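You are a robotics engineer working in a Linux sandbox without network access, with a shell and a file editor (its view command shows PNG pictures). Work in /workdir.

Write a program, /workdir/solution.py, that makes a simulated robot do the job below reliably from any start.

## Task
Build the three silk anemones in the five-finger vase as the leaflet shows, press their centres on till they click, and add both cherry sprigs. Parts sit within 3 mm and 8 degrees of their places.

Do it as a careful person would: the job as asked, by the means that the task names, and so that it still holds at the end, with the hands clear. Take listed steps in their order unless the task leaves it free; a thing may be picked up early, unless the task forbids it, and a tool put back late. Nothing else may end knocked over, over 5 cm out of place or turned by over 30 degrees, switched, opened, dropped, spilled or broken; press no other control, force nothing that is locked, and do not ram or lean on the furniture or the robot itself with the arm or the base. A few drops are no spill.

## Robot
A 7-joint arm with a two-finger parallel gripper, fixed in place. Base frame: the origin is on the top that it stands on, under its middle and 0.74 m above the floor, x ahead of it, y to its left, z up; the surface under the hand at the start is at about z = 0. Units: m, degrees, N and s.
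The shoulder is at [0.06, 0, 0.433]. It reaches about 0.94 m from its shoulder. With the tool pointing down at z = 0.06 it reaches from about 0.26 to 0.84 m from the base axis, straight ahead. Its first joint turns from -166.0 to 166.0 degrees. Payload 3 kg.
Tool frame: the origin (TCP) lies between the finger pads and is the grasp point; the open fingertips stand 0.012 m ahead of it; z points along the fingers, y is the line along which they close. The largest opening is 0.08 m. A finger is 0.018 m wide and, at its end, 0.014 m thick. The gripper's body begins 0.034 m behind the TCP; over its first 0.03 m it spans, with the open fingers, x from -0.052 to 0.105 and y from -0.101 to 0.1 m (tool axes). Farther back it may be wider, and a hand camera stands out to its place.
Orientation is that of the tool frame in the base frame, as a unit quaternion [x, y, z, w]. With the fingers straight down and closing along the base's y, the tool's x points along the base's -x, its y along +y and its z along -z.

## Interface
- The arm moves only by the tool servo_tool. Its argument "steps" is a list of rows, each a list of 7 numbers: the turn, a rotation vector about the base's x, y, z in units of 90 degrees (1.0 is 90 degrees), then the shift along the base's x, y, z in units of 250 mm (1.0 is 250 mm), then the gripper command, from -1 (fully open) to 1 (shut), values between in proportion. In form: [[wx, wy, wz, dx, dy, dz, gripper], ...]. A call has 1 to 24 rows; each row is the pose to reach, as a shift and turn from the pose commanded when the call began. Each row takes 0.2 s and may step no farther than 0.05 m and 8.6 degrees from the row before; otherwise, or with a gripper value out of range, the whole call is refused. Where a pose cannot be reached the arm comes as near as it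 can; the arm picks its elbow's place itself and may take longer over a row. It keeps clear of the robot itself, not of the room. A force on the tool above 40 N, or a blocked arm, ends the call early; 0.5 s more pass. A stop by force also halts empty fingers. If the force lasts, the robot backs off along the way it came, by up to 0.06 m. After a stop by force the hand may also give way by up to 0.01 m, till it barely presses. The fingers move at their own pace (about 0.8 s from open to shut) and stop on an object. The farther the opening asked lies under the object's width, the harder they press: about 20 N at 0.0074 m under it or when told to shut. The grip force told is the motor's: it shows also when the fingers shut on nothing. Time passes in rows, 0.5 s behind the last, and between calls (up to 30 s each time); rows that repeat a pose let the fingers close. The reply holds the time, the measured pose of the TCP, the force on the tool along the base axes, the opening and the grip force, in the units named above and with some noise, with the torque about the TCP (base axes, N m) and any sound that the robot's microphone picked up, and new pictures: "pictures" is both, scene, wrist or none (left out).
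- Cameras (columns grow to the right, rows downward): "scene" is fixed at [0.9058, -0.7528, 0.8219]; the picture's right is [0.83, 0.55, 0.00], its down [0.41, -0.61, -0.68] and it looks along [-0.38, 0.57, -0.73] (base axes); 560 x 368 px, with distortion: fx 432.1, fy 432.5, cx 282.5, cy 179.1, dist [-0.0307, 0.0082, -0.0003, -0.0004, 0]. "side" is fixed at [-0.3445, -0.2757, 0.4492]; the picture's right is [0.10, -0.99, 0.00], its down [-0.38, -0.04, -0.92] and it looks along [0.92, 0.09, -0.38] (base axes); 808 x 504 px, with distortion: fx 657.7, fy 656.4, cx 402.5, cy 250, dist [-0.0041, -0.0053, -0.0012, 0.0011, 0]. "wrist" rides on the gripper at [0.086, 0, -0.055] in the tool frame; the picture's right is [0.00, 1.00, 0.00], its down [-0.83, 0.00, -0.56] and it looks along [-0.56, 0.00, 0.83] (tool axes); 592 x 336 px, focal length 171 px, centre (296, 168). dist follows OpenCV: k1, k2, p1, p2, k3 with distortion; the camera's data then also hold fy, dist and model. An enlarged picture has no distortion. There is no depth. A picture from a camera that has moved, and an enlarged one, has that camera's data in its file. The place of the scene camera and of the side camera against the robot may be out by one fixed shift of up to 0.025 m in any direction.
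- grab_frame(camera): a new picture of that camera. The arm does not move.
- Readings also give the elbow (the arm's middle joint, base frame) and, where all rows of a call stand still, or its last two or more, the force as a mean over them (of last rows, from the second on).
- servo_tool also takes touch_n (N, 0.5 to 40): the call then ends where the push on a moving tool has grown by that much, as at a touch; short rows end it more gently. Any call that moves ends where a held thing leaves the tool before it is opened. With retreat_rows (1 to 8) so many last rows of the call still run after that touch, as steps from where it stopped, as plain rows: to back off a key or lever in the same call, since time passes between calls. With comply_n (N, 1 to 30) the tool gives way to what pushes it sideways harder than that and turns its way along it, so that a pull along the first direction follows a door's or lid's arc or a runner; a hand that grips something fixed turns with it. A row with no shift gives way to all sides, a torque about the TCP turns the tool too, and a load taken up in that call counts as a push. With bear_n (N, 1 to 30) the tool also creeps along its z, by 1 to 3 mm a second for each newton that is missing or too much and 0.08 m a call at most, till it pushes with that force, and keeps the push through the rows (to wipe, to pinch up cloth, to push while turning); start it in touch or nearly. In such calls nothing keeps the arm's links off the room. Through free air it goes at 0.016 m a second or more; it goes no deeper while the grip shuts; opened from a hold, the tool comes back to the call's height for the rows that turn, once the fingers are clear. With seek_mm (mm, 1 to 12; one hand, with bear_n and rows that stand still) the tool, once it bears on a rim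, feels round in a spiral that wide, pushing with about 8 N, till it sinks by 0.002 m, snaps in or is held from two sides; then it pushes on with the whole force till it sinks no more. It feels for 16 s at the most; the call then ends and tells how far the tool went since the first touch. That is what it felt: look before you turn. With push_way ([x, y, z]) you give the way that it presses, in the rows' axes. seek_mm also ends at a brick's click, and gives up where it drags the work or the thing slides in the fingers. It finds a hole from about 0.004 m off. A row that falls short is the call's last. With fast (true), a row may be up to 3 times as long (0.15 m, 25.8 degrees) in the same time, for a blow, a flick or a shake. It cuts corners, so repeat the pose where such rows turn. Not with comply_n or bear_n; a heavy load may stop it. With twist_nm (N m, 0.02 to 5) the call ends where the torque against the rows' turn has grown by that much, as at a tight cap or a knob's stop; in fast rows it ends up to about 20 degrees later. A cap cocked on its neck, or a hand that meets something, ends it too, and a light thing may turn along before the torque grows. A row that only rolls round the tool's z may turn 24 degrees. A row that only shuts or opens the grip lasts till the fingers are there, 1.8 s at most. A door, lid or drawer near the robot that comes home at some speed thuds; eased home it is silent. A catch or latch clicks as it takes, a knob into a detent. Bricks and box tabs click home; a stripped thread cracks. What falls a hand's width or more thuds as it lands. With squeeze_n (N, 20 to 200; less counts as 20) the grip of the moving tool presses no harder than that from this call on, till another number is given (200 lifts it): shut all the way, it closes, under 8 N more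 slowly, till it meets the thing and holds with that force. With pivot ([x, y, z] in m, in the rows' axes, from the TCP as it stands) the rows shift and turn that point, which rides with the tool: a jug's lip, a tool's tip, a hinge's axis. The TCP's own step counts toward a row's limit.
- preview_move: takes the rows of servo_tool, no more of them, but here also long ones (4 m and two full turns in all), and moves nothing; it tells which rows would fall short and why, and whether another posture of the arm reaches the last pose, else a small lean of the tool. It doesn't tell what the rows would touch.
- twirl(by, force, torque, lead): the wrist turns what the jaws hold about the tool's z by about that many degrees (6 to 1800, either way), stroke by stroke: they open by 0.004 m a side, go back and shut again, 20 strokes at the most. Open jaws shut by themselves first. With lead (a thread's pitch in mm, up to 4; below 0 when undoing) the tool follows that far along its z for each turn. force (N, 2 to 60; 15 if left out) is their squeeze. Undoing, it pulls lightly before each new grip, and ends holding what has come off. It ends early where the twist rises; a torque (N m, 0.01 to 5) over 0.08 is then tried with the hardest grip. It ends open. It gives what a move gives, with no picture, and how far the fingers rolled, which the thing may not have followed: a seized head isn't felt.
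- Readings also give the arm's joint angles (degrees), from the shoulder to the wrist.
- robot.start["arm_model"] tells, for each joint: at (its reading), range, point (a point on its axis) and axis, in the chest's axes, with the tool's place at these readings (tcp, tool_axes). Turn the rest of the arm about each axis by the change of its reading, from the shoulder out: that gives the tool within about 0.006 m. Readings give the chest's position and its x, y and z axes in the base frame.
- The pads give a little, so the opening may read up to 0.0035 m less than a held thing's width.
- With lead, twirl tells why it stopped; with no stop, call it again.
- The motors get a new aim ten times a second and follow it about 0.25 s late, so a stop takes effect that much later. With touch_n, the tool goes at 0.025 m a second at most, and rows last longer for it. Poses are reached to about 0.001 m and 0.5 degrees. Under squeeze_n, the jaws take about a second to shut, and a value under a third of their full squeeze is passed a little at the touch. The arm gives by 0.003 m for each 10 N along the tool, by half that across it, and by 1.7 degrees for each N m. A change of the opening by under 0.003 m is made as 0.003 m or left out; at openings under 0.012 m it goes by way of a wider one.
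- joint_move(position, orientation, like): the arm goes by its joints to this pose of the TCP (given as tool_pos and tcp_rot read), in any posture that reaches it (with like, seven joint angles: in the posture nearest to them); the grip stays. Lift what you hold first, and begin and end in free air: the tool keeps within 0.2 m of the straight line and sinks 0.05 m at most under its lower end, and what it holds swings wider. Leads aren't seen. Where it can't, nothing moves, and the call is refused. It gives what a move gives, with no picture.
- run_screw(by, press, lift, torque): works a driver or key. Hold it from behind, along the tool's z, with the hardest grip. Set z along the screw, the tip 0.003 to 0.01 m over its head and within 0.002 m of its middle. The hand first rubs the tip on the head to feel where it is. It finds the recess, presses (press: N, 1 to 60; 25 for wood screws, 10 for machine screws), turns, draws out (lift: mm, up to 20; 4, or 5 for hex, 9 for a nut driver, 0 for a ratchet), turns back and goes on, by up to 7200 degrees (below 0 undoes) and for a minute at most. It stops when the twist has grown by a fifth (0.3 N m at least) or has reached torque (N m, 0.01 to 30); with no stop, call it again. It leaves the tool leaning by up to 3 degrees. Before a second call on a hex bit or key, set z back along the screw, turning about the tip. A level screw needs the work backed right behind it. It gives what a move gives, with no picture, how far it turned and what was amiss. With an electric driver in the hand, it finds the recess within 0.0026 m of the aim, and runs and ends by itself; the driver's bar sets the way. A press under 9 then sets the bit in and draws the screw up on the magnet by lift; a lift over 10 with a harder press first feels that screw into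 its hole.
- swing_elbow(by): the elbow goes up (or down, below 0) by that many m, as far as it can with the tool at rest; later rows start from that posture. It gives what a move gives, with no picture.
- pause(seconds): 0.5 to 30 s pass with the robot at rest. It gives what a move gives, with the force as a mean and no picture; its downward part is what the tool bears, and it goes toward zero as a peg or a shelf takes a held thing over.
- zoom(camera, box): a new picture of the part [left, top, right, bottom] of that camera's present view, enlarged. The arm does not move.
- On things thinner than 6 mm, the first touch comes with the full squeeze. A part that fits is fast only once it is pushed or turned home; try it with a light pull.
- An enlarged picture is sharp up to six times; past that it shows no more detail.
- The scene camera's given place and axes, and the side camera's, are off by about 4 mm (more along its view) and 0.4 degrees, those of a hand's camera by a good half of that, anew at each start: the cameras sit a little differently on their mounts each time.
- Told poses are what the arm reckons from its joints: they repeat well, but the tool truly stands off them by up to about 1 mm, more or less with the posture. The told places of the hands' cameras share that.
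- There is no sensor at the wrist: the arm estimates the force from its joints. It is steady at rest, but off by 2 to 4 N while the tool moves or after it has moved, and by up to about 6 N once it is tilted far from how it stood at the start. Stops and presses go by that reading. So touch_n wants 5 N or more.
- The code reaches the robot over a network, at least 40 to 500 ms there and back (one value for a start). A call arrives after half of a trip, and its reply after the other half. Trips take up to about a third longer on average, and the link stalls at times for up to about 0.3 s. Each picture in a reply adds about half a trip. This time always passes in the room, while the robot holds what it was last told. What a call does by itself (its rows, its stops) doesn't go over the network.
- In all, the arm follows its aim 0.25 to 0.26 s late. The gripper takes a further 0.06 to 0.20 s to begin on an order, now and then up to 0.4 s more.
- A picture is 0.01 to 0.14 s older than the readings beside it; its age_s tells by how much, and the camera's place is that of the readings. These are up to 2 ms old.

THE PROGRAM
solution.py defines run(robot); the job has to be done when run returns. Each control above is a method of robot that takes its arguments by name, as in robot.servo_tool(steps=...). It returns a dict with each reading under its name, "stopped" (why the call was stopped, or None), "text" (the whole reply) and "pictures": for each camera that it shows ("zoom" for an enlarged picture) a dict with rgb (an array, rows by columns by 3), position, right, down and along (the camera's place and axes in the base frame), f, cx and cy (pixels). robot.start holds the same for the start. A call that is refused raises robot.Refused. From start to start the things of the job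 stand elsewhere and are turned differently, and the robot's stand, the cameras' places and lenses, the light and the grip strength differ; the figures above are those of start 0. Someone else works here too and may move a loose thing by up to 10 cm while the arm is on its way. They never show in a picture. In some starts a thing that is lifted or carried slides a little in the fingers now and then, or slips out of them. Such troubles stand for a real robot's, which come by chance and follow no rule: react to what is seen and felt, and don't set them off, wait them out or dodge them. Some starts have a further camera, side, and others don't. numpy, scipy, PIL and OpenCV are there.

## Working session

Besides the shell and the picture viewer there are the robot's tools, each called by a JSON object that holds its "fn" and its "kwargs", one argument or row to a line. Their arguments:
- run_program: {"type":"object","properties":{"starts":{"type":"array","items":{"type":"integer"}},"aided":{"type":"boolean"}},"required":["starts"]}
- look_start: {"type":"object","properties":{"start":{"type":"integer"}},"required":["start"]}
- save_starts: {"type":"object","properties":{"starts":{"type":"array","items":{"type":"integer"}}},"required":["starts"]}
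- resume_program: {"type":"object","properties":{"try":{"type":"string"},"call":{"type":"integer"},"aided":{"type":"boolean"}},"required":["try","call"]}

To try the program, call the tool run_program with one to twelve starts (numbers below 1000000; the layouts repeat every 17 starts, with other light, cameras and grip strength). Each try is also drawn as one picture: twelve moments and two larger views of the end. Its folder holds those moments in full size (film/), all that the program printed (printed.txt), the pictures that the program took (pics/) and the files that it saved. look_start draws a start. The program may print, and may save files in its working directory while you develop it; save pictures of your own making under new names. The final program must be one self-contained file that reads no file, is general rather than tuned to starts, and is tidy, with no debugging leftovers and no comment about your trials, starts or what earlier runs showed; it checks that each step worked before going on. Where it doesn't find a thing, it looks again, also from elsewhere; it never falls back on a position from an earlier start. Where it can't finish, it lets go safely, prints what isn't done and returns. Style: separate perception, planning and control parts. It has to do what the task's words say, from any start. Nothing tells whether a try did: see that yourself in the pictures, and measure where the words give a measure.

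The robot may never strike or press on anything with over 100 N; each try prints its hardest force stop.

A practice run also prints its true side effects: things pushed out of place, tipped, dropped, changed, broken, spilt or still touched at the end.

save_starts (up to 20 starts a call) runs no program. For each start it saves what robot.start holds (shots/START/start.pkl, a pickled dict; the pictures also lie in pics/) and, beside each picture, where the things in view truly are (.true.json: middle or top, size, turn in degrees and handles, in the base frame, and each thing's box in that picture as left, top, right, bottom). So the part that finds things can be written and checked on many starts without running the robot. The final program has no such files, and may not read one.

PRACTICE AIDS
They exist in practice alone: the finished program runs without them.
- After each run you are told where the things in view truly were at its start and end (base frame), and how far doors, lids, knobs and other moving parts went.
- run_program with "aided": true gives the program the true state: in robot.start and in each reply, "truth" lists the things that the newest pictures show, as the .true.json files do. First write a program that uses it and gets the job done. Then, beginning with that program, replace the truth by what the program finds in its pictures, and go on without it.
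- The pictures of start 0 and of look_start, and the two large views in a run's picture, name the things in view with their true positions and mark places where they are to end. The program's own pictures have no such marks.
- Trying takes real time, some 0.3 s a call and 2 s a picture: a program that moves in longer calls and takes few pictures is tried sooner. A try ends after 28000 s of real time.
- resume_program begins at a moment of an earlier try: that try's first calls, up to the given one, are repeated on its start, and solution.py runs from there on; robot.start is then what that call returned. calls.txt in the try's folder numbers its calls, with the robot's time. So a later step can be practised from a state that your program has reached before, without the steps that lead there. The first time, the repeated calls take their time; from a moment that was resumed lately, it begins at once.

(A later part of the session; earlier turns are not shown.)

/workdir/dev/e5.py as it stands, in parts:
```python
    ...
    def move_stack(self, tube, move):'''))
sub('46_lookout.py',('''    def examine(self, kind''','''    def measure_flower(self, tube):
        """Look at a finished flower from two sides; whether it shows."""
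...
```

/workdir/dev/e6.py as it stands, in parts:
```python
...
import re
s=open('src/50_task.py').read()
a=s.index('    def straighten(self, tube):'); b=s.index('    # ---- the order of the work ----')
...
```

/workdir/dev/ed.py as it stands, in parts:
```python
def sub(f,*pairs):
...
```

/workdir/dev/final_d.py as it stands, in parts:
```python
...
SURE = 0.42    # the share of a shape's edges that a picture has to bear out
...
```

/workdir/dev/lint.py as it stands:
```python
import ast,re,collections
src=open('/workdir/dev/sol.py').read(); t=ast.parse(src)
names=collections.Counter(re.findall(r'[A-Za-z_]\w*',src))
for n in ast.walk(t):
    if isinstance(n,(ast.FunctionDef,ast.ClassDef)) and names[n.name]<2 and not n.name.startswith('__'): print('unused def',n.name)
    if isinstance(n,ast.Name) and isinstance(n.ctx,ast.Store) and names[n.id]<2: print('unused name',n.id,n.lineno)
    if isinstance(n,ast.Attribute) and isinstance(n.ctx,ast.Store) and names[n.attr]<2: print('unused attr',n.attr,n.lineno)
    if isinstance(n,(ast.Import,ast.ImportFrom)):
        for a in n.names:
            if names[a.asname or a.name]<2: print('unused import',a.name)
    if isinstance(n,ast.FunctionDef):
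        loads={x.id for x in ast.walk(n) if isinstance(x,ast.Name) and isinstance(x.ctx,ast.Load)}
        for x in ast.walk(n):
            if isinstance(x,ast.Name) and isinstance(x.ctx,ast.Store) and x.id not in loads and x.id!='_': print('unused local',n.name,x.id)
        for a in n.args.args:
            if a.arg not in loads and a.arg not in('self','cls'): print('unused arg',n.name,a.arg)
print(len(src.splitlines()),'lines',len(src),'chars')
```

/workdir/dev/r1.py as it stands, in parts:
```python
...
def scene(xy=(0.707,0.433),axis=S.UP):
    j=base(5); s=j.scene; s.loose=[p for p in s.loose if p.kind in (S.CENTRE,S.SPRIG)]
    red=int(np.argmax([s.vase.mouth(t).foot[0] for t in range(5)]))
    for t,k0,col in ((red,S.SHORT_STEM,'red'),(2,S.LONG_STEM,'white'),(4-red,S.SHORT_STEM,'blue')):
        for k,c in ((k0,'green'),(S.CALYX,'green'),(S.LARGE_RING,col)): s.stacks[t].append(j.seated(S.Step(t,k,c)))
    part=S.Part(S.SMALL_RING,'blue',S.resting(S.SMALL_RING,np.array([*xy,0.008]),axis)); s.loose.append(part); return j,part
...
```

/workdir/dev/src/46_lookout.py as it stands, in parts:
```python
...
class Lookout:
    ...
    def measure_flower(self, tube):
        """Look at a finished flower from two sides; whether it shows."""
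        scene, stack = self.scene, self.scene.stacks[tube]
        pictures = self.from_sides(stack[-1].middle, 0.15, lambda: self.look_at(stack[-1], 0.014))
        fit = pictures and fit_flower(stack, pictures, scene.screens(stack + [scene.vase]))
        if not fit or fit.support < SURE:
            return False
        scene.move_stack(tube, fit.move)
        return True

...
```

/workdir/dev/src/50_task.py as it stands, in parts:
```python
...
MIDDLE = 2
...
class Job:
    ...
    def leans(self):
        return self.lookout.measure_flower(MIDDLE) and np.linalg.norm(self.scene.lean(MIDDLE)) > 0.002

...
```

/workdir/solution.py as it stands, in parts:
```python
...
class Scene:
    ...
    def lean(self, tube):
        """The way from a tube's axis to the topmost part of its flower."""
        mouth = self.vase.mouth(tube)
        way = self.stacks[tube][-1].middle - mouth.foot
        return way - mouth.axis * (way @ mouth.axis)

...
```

{"fn": "run_program", "kwargs": {
  "starts": [264,265,266,267],
  "aided": true
}}

```text
start 264: the program ran to its end; ended at 470 s after 260 calls; force stops 0; side effects: none; picture: runs/104_start264/film.png
truly, at the start (base frame, m): five-finger vase middle [0.439, -0.241, 0.04], turned -9.0 degrees; short flower stem middle [0.092, -0.161, 0.065], turned -1.0 degrees; calyx middle [0.285, -0.36, 0.005], turned 35.0 degrees; large petal ring middle [0.672, -0.285, 0.009], turned 131.0 degrees; small petal ring middle [0.796, -0.104, 0.008], turned 151.0 degrees; long flower stem middle [0.224, -0.163, 0.083], turned -1.0 degrees; calyx middle [0.284, -0.303, 0.005], turned 5.0 degrees; large petal ring middle [0.79, -0.262, 0.009], turned -111.0 degrees; small petal ring middle [0.576, -0.402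, 0.008], turned -72.0 degrees; short flower stem middle [0.136, -0.161, 0.065], turned -1.0 degrees; calyx middle [0.339, -0.116, 0.005], turned 26.0 degrees; large petal ring middle [0.393, -0.367, 0.009], turned -87.0 degrees; small petal ring middle [0.423, -0.075, 0.008], turned -43.0 degrees; cherry blossom sprig middle [0.268, -0.164, 0.063], turned -1.0 degrees; cherry blossom sprig middle [0.18, -0.162, 0.063], turned -1.0 degrees; flower centre middle [0.233, -0.03, 0.01], turned -40.0 degrees
truly, at the end (base frame, m): five-finger vase middle [0.439, -0.241, 0.04], turned -9.0 degrees; short flower stem middle [0.092, -0.161, 0.065], turned -1.0 degrees; calyx middle [0.438, -0.241, 0.182], turned 33.0 degrees; large petal ring middle [0.672, -0.285, 0.009], turned 131.0 degrees; small petal ring middle [0.796, -0.104, 0.008], turned 151.0 degrees; long flower stem middle [0.438, -0.241, 0.126], turned -5.0 degrees; calyx middle [0.284, -0.303, 0.005], turned 5.0 degrees; large petal ring middle [0.438, -0.241, 0.196], turned -143.0 degrees; small petal ring middle [0.438, -0.241, 0.199], turned -64.0 degrees; short flower stem middle [0.136, -0.161, 0.065], turned -1.0 degrees; calyx middle [0.339, -0.116, 0.005], turned 26.0 degrees; large petal ring middle [0.393, -0.367, 0.009], turned -87.0 degrees; small petal ring middle [0.423, -0.075, 0.008], turned -43.0 degrees; cherry blossom sprig middle [0.268, -0.164, 0.063], turned -1.0 degrees; cherry blossom sprig middle [0.18, -0.162, 0.063], turned -1.0 degrees; flower centre middle [0.233, -0.03, 0.01], turned -40.0 degrees
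Done: three anemones and two sprigs stand in the vase.

start 265: the program ran to its end; ended at 397 s after 272 calls; force stops 0; side effects: none; picture: runs/104_start265/film.png
truly, at the start (base frame, m): five-finger vase middle [0.484, -0.325, 0.04], turned -4.0 degrees; short flower stem middle [0.076, -0.246, 0.065], turned 12.0 degrees; calyx middle [0.338, -0.371, 0.005], turned -2.0 degrees; large petal ring middle [0.658, -0.273, 0.009], turned -142.0 degrees; small petal ring middle [0.677, -0.129, 0.008], turned -82.0 degrees; long flower stem middle [0.205, -0.219, 0.083], turned 12.0 degrees; calyx middle [0.036, -0.309, 0.005], turned 66.0 degrees; large petal ring middle [0.782, -0.306, 0.009], turned 91.0 degrees; small petal ring middle [0.872, -0.162, 0.008], turned 174.0 degrees; short flower stem middle [0.119, -0.237, 0.065], turned 12.0 degrees; calyx middle [0.239, -0.344, 0.005], turned 27.0 degrees; large petal ring middle [0.539, -0.142, 0.009], turned 56.0 degrees; small petal ring middle [0.695, -0.375, 0.008], turned 29.0 degrees; cherry blossom sprig middle [0.248, -0.21, 0.063], turned 12.0 degrees; cherry blossom sprig middle [0.162, -0.228, 0.063], turned 12.0 degrees; flower centre middle [0.444, -0.248, 0.01], turned -46.0 degrees
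truly, at the end (base frame, m): five-finger vase middle [0.484, -0.325, 0.04], turned -4.0 degrees; short flower stem middle [0.076, -0.246, 0.065], turned 12.0 degrees; calyx middle [0.338, -0.371, 0.005], turned -2.0 degrees; large petal ring middle [0.658, -0.273, 0.009], turned -142.0 degrees; small petal ring middle [0.677, -0.129, 0.008], turned -82.0 degrees; long flower stem middle [0.485, -0.325, 0.126], turned 32.0 degrees; calyx middle [0.036, -0.309, 0.005], turned 66.0 degrees; large petal ring middle [0.486, -0.324, 0.196], turned 100.0 degrees; small petal ring middle [0.486, -0.324, 0.199], turned -75.0 degrees; short flower stem middle [0.119, -0.237, 0.065], turned 12.0 degrees; calyx middle [0.486, -0.324, 0.182], turned 6.0 degrees; large petal ring middle [0.539, -0.142, 0.009], turned 56.0 degrees; small petal ring middle [0.695, -0.375, 0.008], turned 29.0 degrees; cherry blossom sprig middle [0.248, -0.21, 0.063], turned 12.0 degrees; cherry blossom sprig middle [0.162, -0.228, 0.063], turned 12.0 degrees; flower centre middle [0.444, -0.248, 0.01], turned -46.0 degrees
Done: three anemones and two sprigs stand in the vase.

start 266: the program ran to its end; ended at 355 s after 261 calls; force stops 0; side effects: none; picture: runs/104_start266/film.png
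truly, at the start (base frame, m): five-finger vase middle [0.374, -0.292, 0.04], turned 168.0 degrees; short flower stem middle [0.153, -0.191, 0.065], turned 0.0 degrees; calyx middle [0.095, -0.279, 0.005], turned -75.0 degrees; large petal ring middle [0.753, -0.262, 0.009], turned 31.0 degrees; small petal ring middle [0.776, -0.405, 0.008], turned -158.0 degrees; long flower stem middle [0.285, -0.192, 0.083], turned 0.0 degrees; calyx middle [0.205, -0.257, 0.005], turned -62.0 degrees; large petal ring middle [0.641, -0.284, 0.009], turned 137.0 degrees; small petal ring middle [0.515, -0.404, 0.008], turned 149.0 degrees; short flower stem middle [0.197, -0.191, 0.065], turned 0.0 degrees; calyx middle [0.169, -0.386, 0.005], turned -54.0 degrees; large petal ring middle [0.521, -0.098, 0.009], turned 62.0 degrees; small petal ring middle [0.624, -0.191, 0.008], turned -138.0 degrees; cherry blossom sprig middle [0.329, -0.192, 0.063], turned 0.0 degrees; cherry blossom sprig middle [0.241, -0.192, 0.063], turned 0.0 degrees; flower centre middle [0.149, -0.269, 0.01], turned 140.0 degrees
truly, at the end (base frame, m): five-finger vase middle [0.374, -0.292, 0.04], turned 168.0 degrees; short flower stem middle [0.153, -0.191, 0.065], turned 0.0 degrees; calyx middle [0.095, -0.279, 0.005], turned -75.0 degrees; large petal ring middle [0.753, -0.262, 0.009], turned 31.0 degrees; small petal ring middle [0.776, -0.405, 0.008], turned -158.0 degrees; long flower stem middle [0.374, -0.293, 0.126], turned -42.0 degrees; calyx middle [0.205, -0.257, 0.005], turned -62.0 degrees; large petal ring middle [0.375, -0.294, 0.196], turned 166.0 degrees; small petal ring middle [0.375, -0.294, 0.199], turned 121.0 degrees; short flower stem middle [0.197, -0.191, 0.065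], turned 0.0 degrees; calyx middle [0.375, -0.294, 0.182], turned -5.0 degrees; large petal ring middle [0.521, -0.098, 0.009], turned 62.0 degrees; small petal ring middle [0.624, -0.191, 0.008], turned -138.0 degrees; cherry blossom sprig middle [0.329, -0.192, 0.063], turned 0.0 degrees; cherry blossom sprig middle [0.241, -0.192, 0.063], turned 0.0 degrees; flower centre middle [0.149, -0.269, 0.01], turned 140.0 degrees
Done: three anemones and two sprigs stand in the vase.

start 267: the program ran to its end; ended at 387 s after 263 calls; force stops 0; side effects: none; picture: runs/104_start267/film.png
truly, at the start (base frame, m): five-finger vase middle [0.394, -0.004, 0.04], turned -79.0 degrees; short flower stem middle [0.066, -0.169, 0.065], turned -6.0 degrees; calyx middle [0.233, -0.265, 0.005], turned 31.0 degrees; large petal ring middle [0.76, -0.308, 0.009], turned -168.0 degrees; small petal ring middle [0.532, -0.364, 0.008], turned -27.0 degrees; long flower stem middle [0.197, -0.183, 0.083], turned -6.0 degrees; calyx middle [0.3, -0.049, 0.005], turned 120.0 degrees; large petal ring middle [0.605, -0.223, 0.009], turned -90.0 degrees; small petal ring middle [0.859, -0.165, 0.008], turned 72.0 degrees; short flower stem middle [0.11, -0.174, 0.065], turned -6.0 degrees; calyx middle [0.428, -0.216, 0.005], turned 77.0 degrees; large petal ring middle [0.702, -0.198, 0.009], turned 120.0 degrees; small petal ring middle [0.607, -0.298, 0.008], turned -11.0 degrees; cherry blossom sprig middle [0.241, -0.187, 0.063], turned -6.0 degrees; cherry blossom sprig middle [0.153, -0.178, 0.063], turned -6.0 degrees; flower centre middle [0.343, -0.338, 0.01], turned -145.0 degrees
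truly, at the end (base frame, m): five-finger vase middle [0.394, -0.004, 0.04], turned -79.0 degrees; short flower stem middle [0.066, -0.169, 0.065], turned -6.0 degrees; calyx middle [0.233, -0.265, 0.005], turned 31.0 degrees; large petal ring middle [0.76, -0.308, 0.009], turned -168.0 degrees; small petal ring middle [0.532, -0.364, 0.008], turned -27.0 degrees; long flower stem middle [0.394, -0.004, 0.126], turned 5.0 degrees; calyx middle [0.3, -0.049, 0.005], turned 120.0 degrees; large petal ring middle [0.394, -0.003, 0.196], turned -87.0 degrees; small petal ring middle [0.394, -0.004, 0.199], turned -65.0 degrees; short flower stem middle [0.11, -0.174, 0.065], turned -6.0 degrees; calyx middle [0.394, -0.004, 0.182], turned 85.0 degrees; large petal ring middle [0.702, -0.198, 0.009], turned 120.0 degrees; small petal ring middle [0.607, -0.298, 0.008], turned -11.0 degrees; cherry blossom sprig middle [0.241, -0.187, 0.063], turned -6.0 degrees; cherry blossom sprig middle [0.154, -0.178, 0.063], turned -6.0 degrees; flower centre middle [0.394, -0.004, 0.206], turned -82.0 degrees
Done: three anemones and two sprigs stand in the vase.
```

```bash
cd /workdir; for d in runs/104_*; do echo $d; grep -E "!!|fit_flower|genexpr" $d/log.txt | grep -v "fit_pin" | tail -32 | cut -c1-170 | grep -v " fit .*measure_entry"; done
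```

```text
runs/104_start264
[208]   fit fit_part<<genexpr> [47, 48] sup 0.54 vis 1.24 [-0.04  0.03 -0.65] [-0.1   0.02  0.  ] [0.57 0.51]
[208]   fit fit_part<<genexpr> [47, 48] sup 0.56 vis 1.24 [-0.05  0.03 -0.62] [-0.11  0.01  0.  ] [0.63 0.49]
[208] !! leans False [-0.66  0.18  0.  ]
[209] !! after press True [-0.66  0.18  0.  ] true [-206.  211.  -30.]
[217] !! INJECT true [-206.  211.  -30.]
[221]   fit fit_part<<genexpr> [49, 50] sup 0.56 vis 1.24 [-0.04  0.04 -0.16] [0.1  0.25 0.  ] [0.59 0.54]
[221]   fit fit_part<<genexpr> [49, 50] sup 0.59 vis 1.24 [-0.03  0.05 -0.2 ] [0.11 0.24 0.  ] [0.55 0.63]
[221] !! leans False [-0.15 -0.01  0.  ]
[222] !! straightened True [-0.15 -0.01  0.  ] true [-206.  211.  -30.]
[230] !! INJECT true [-206.  211.  -30.]
[234]   fit fit_part<<genexpr> [51, 52] sup 0.48 vis 1.24 [-0.04  0.03 -0.03] [ 0.07 -0.01  0.  ] [0.47 0.5 ]
[234]   fit fit_part<<genexpr> [51, 52] sup 0.49 vis 1.24 [-0.03  0.05 -0.14] [ 0.09 -0.04  0.  ] [0.54 0.44]
[234] !! leans False [-0.27 -0.17  0.  ]
[235] !! straightened True [-0.27 -0.17  0.  ] true [-206.  211.  -30.]
[243] !! INJECT true [-206.  211.  -30.]
[247]   fit fit_part<<genexpr> [53, 54] sup 0.66 vis 1.25 [0.   0.03 0.47] [-0.02  1.39  0.  ] [0.66 0.66]
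[247]   fit fit_part<<genexpr> [53, 54] sup 0.65 vis 1.25 [0.01 0.03 0.48] [-0.03  1.39  0.  ] [0.68 0.63]
[247] !! leans True [ 2.9  -0.09  0.  ]
[258]   fit fit_part<<genexpr> [55, 56] sup 0.51 vis 1.23 [-0.05  0.04 -0.03] [-0.02 -1.34  0.  ] [0.48 0.54]
[258]   fit fit_part<<genexpr> [55, 56] sup 0.54 vis 1.23 [-0.05  0.04 -0.04] [-0.02 -1.34  0.  ] [0.49 0.58]
[258] !! leans False [-0.21  0.    0.  ]
[259] !! straightened True [-0.21  0.    0.  ] true [-206.  211.  -30.]
runs/104_start265
[220]   fit fit_part<<genexpr> [47, 48] sup 0.58 vis 1.23 [-0.04 -0.01 -0.55] [0.02 0.41 0.  ] [0.65 0.5 ]
[220]   fit fit_part<<genexpr> [47, 48] sup 0.57 vis 1.23 [-0.04 -0.01 -0.58] [0.02 0.41 0.  ] [0.64 0.5 ]
[220] !! leans False [-0.29 -0.25  0.  ]
[221] !! after press True [-0.29 -0.25  0.  ] true [-40.  77. -30.]
[229] !! INJECT true [-40.  77. -30.]
[233]   fit fit_part<<genexpr> [49, 50] sup 0.57 vis 1.24 [-0.05 -0.01  0.02] [-0.04  0.05  0.  ] [0.64 0.5 ]
[233]   fit fit_part<<genexpr> [49, 50] sup 0.56 vis 1.24 [-0.05 -0.01  0.02] [-0.03  0.06  0.  ] [0.66 0.46]
[233] !! leans False [-0.23 -0.16  0.  ]
[234] !! straightened True [-0.23 -0.16  0.  ] true [-40.  77. -30.]
[242] !! INJECT true [-40.  77. -30.]
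[246]   fit fit_part<<genexpr> [51, 52] sup 0.51 vis 1.23 [-0.04 -0.02 -0.54] [ 1.2  -0.25  0.  ] [0.56 0.46]
[246]   fit fit_part<<genexpr> [51, 52] sup 0.53 vis 1.23 [-0.04 -0.03 -0.52] [ 1.19 -0.25  0.  ] [0.58 0.48]
[246] !! leans True [-0.84 -2.91  0.  ]
[257]   fit fit_part<<genexpr> [53, 54] sup 0.52 vis 1.24 [-0.06 -0.01  0.34] [-1.18  0.4   0.  ] [0.45 0.6 ]
[257]   fit fit_part<<genexpr> [53, 54] sup 0.55 vis 1.24 [-0.05 -0.    0.34] [-1.17  0.4   0.  ] [0.47 0.62]
[257] !! leans False [ 0.02 -0.25  0.  ]
[258] !! straightened True [ 0.02 -0.25  0.  ] true [-40.  77. -30.]
[266] !! INJECT true [-40.  77. -30.]
[270]   fit fit_part<<genexpr> [55, 56] sup 0.61 vis 1.24 [-0.05 -0.02  0.22] [-0.52  0.3   0.  ] [0.66 0.55]
[270]   fit fit_part<<genexpr> [55, 56] sup 0.61 vis 1.24 [-0.05 -0.01  0.2 ] [-0.52  0.31  0.  ] [0.67 0.55]
[270] !! leans False [0.68 0.92 0.  ]
[271] !! straightened True [0.68 0.92 0.  ] true [-40.  77. -30.]
runs/104_start266
[198]   fit fit_part<<genexpr> [47, 48] sup 0.60 vis 1.23 [-0.01  0.01 -0.55] [-1.13 -1.39  0.  ] [0.5  0.71]
[198]   fit fit_part<<genexpr> [47, 48] sup 0.60 vis 1.23 [-0.01  0.01 -0.54] [-1.13 -1.39  0.  ] [0.51 0.7 ]
[198] !! leans True [-3.05  2.24  0.  ]
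[209]   fit fit_part<<genexpr> [49, 50] sup 0.49 vis 1.24 [ 0.02 -0.04 -0.06] [0.78 1.39 0.  ] [0.56 0.42]
[209]   fit fit_part<<genexpr> [49, 50] sup 0.55 vis 1.24 [ 0.02 -0.05 -0.05] [0.78 1.39 0.  ] [0.65 0.45]
[209] !! leans False [0.15 0.42 0.  ]
[210] !! after press True [0.15 0.42 0.  ] true [-225.   23.  -30.]
[218] !! INJECT true [-225.   23.  -30.]
[222]   fit fit_part<<genexpr> [51, 52] sup 0.64 vis 1.21 [ 0.01 -0.01 -0.01] [ 0.24 -0.25  0.  ] [0.57 0.71]
[222]   fit fit_part<<genexpr> [51, 52] sup 0.64 vis 1.21 [ 0.01 -0.01 -0.02] [ 0.25 -0.25  0.  ] [0.55 0.74]
[222] !! leans False [-0.41 -0.15  0.  ]
[223] !! straightened True [-0.41 -0.15  0.  ] true [-225.   23.  -30.]
[231] !! INJECT true [-225.   23.  -30.]
[235]   fit fit_part<<genexpr> [53, 54] sup 0.49 vis 1.24 [-0.01 -0.03 -0.14] [-0.84  0.48  0.  ] [0.55 0.44]
[235]   fit fit_part<<genexpr> [53, 54] sup 0.51 vis 1.24 [ 0.   -0.01 -0.17] [-0.82  0.46  0.  ] [0.6  0.42]
[235] !! leans False [0.63 1.71 0.  ]
[236] !! straightened True [0.63 1.71 0.  ] true [-225.   23.  -30.]
[244] !! INJECT true [-225.   23.  -30.]
[248]   fit fit_part<<genexpr> [55, 56] sup 0.62 vis 1.19 [-0.   -0.01  0.16] [ 2.35 -0.42  0.  ] [0.49 0.74]
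[248]   fit fit_part<<genexpr> [55, 56] sup 0.11 vis 1.23 [-0.01 -0.    0.22] [ 1.35 -0.66  0.  ] [0.09 0.13]
[248] !! leans True [-0.33 -3.67  0.  ]
[259]   fit fit_part<<genexpr> [57, 58] sup 0.49 vis 1.24 [ 0.   -0.01 -0.08] [-1.02  0.36  0.  ] [0.55 0.43]
[259]   fit fit_part<<genexpr> [57, 58] sup 0.52 vis 1.24 [ 0.   -0.   -0.16] [-1.03  0.36  0.  ] [0.59 0.45]
[259] !! leans False [ 0.5  -1.32  0.  ]
[260] !! straightened True [ 0.5  -1.32  0.  ] true [-225.   23.  -30.]
runs/104_start267
[211]   fit fit_part<<genexpr> [47, 48] sup 0.63 vis 1.24 [-0.04 -0.01 -0.17] [-0.07  0.05  0.  ] [0.64 0.62]
[211]   fit fit_part<<genexpr> [47, 48] sup 0.65 vis 1.24 [-0.03 -0.   -0.15] [-0.07  0.04  0.  ] [0.67 0.63]
[211] !! leans False [-0.08 -0.16  0.  ]
[212] !! after press True [-0.08 -0.16  0.  ] true [  0.   0. 166.]
[220] !! INJECT true [  0.   1. 166.]
[224]   fit fit_part<<genexpr> [49, 50] sup 0.60 vis 1.26 [-0.03 -0.   -0.68] [-0.63  0.36  0.  ] [0.57 0.62]
[224]   fit fit_part<<genexpr> [49, 50] sup 0.59 vis 1.26 [-0.03 -0.01 -0.64] [-0.64  0.35  0.  ] [0.57 0.61]
[224] !! leans False [0.69 1.27 0.  ]
[225] !! straightened True [0.69 1.27 0.  ] true [  0.   1. 166.]
[233] !! INJECT true [  2.  -1. 166.]
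[237]   fit fit_part<<genexpr> [51, 52] sup 0.56 vis 1.24 [-0.01 -0.02  0.04] [1.18 0.8  0.  ] [0.54 0.58]
[237]   fit fit_part<<genexpr> [51, 52] sup 0.57 vis 1.24 [-0.02 -0.03  0.08] [1.16 0.79 0.  ] [0.57 0.57]
[237] !! leans True [ 2.48 -1.42  0.  ]
[248]   fit fit_part<<genexpr> [53, 54] sup 0.61 vis 1.24 [-0.04 -0.01  0.77] [-0.4  -1.02  0.  ] [0.58 0.64]
[248]   fit fit_part<<genexpr> [53, 54] sup 0.62 vis 1.24 [-0.03 -0.01  0.75] [-0.4  -1.02  0.  ] [0.57 0.67]
[248] !! leans False [ 0.12 -0.53  0.  ]
[249] !! straightened True [ 0.12 -0.53  0.  ] true [  0.   0. 166.]
[257] !! INJECT true [  0.   0. 166.]
[261]   fit fit_part<<genexpr> [55, 56] sup 0.59 vis 1.23 [-0.04 -0.01 -0.97] [-0.17 -0.05  0.  ] [0.55 0.62]
[261]   fit fit_part<<genexpr> [55, 56] sup 0.61 vis 1.23 [-0.04 -0.01 -0.97] [-0.17 -0.04  0.  ] [0.54 0.67]
[261] !! leans False [-0.01 -0.15  0.  ]
[262] !! straightened True [-0.01 -0.15  0.  ] true [  0.   0. 166.]
```

```bash
cd /workdir/dev; python3 - <<'E'
from ed import sub
sub('50_task.py',("np.linalg.norm(self.scene.lean(MIDDLE)) > 0.002","np.linalg.norm(self.scene.lean(MIDDLE)) > 0.0017"))
sub('46_lookout.py',("if not fit or fit.support < SURE:\n            return False\n        scene.move_stack","if not fit or fit.support < 0.35:\n            return False\n        scene.move_stack"))
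E
cd ..; dev/build.sh; python3 dev/lint.py; cp solution.py dev/final_e.py; diff dev/final_d.py dev/final_e.py
```

```text
2991 lines 149079 chars
1167a1168,1175
> def fit_flower(stack, pictures, blockers):
>     """Fit how a finished flower leans in its tube, by its centre."""
>     stem = stack[0]
>     frame = Pose(stem.spot.at(stem.sunk), frame_about(stem.spot.axis))
>     return max((fit_part(stack[-1], pictures, frame, [0.0002, 0.0002, 0.0007, 1.5, 1.5, 0], reach, blockers)[1]
>                 for reach in (0.008, 0.003)), key=lambda fit: fit.support)
> 
> 
1313a1322,1327
>     def lean(self, tube):
>         """The way from a tube's axis to the topmost part of its flower."""
>         mouth = self.vase.mouth(tube)
>         way = self.stacks[tube][-1].middle - mouth.foot
>         return way - mouth.axis * (way @ mouth.axis)
> 
2504a2519,2528
>     def measure_flower(self, tube):
>         """Look at a finished flower from two sides; whether it shows."""
>         scene, stack = self.scene, self.scene.stacks[tube]
>         pictures = self.from_sides(stack[-1].middle, 0.15, lambda: self.look_at(stack[-1], 0.014))
>         fit = pictures and fit_flower(stack, pictures, scene.screens(stack + [scene.vase]))
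>         if not fit or fit.support < 0.35:
>             return False
>         scene.move_stack(tube, fit.move)
>         return True
> 
2590,2591c2614,2616
< FLOWERS = {0: "red", 4: "blue", 2: "white"}    # tube and colour; the tall middle one is dressed last
< STEPS = ([Step(2, LONG_STEM, "green"), Step(0, SHORT_STEM, "green"), Step(4, SHORT_STEM, "green")]
---
> MIDDLE = 2
> FLOWERS = {0: "red", 4: "blue", MIDDLE: "white"}    # tube and colour; the tall middle one is dressed last
> STEPS = ([Step(MIDDLE, LONG_STEM, "green"), Step(0, SHORT_STEM, "green"), Step(4, SHORT_STEM, "green")]
2850,2851c2875,2876
<     def press(self, tube):
<         """Press the centre on till it clicks."""
---
>     def poise(self, tube):
>         """Bring the shut fingertips just over a flower's centre; returns the plan for pressing on it."""
2858a2884,2889
>         return plan
> 
>     def press(self, tube):
>         """Press the centre on till it clicks."""
>         arm, stack, plan = self.arm, self.scene.stacks[tube], self.poise(tube)
>         centre, axis = stack[-1], stack[-1].spot.axis
2866a2898,2914
>     def leans(self):
>         return self.lookout.measure_flower(MIDDLE) and np.linalg.norm(self.scene.lean(MIDDLE)) > 0.0017
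> 
>     def straighten(self):
>         """The middle flower can come to rest leaning in its tube: draw it upright by its centre. False if it stays."""
>         arm = self.arm
>         with suppress(Trouble):
>             for _ in range(3):
>                 if not self.leans():
>                     return True
>                 if not arm.line(self.poise(MIDDLE).work.shifted(UP * -0.012), step=0.002, touch_n=6):
>                     arm.line(arm.aim.shifted(UP * -0.0015))
>                     arm.line(arm.aim.shifted(-self.scene.lean(MIDDLE)), step=0.001)
>                 arm.line(arm.aim.shifted(UP * 0.04), step=0.005)
>             return not self.leans()
>         return False
> 
2924c2972
<         spoilt = set()
---
>         spoilt, upright = set(), True
2931a2980,2981
>             elif MIDDLE not in spoilt and self.placed(Step(MIDDLE, CENTRE, "dark")):
>                 upright = self.straighten()
2934c2984,2986
<         if not spoilt:
---
>         if not upright:
>             print("Not done: the middle flower leans in its tube.")
>         elif not spoilt:
```

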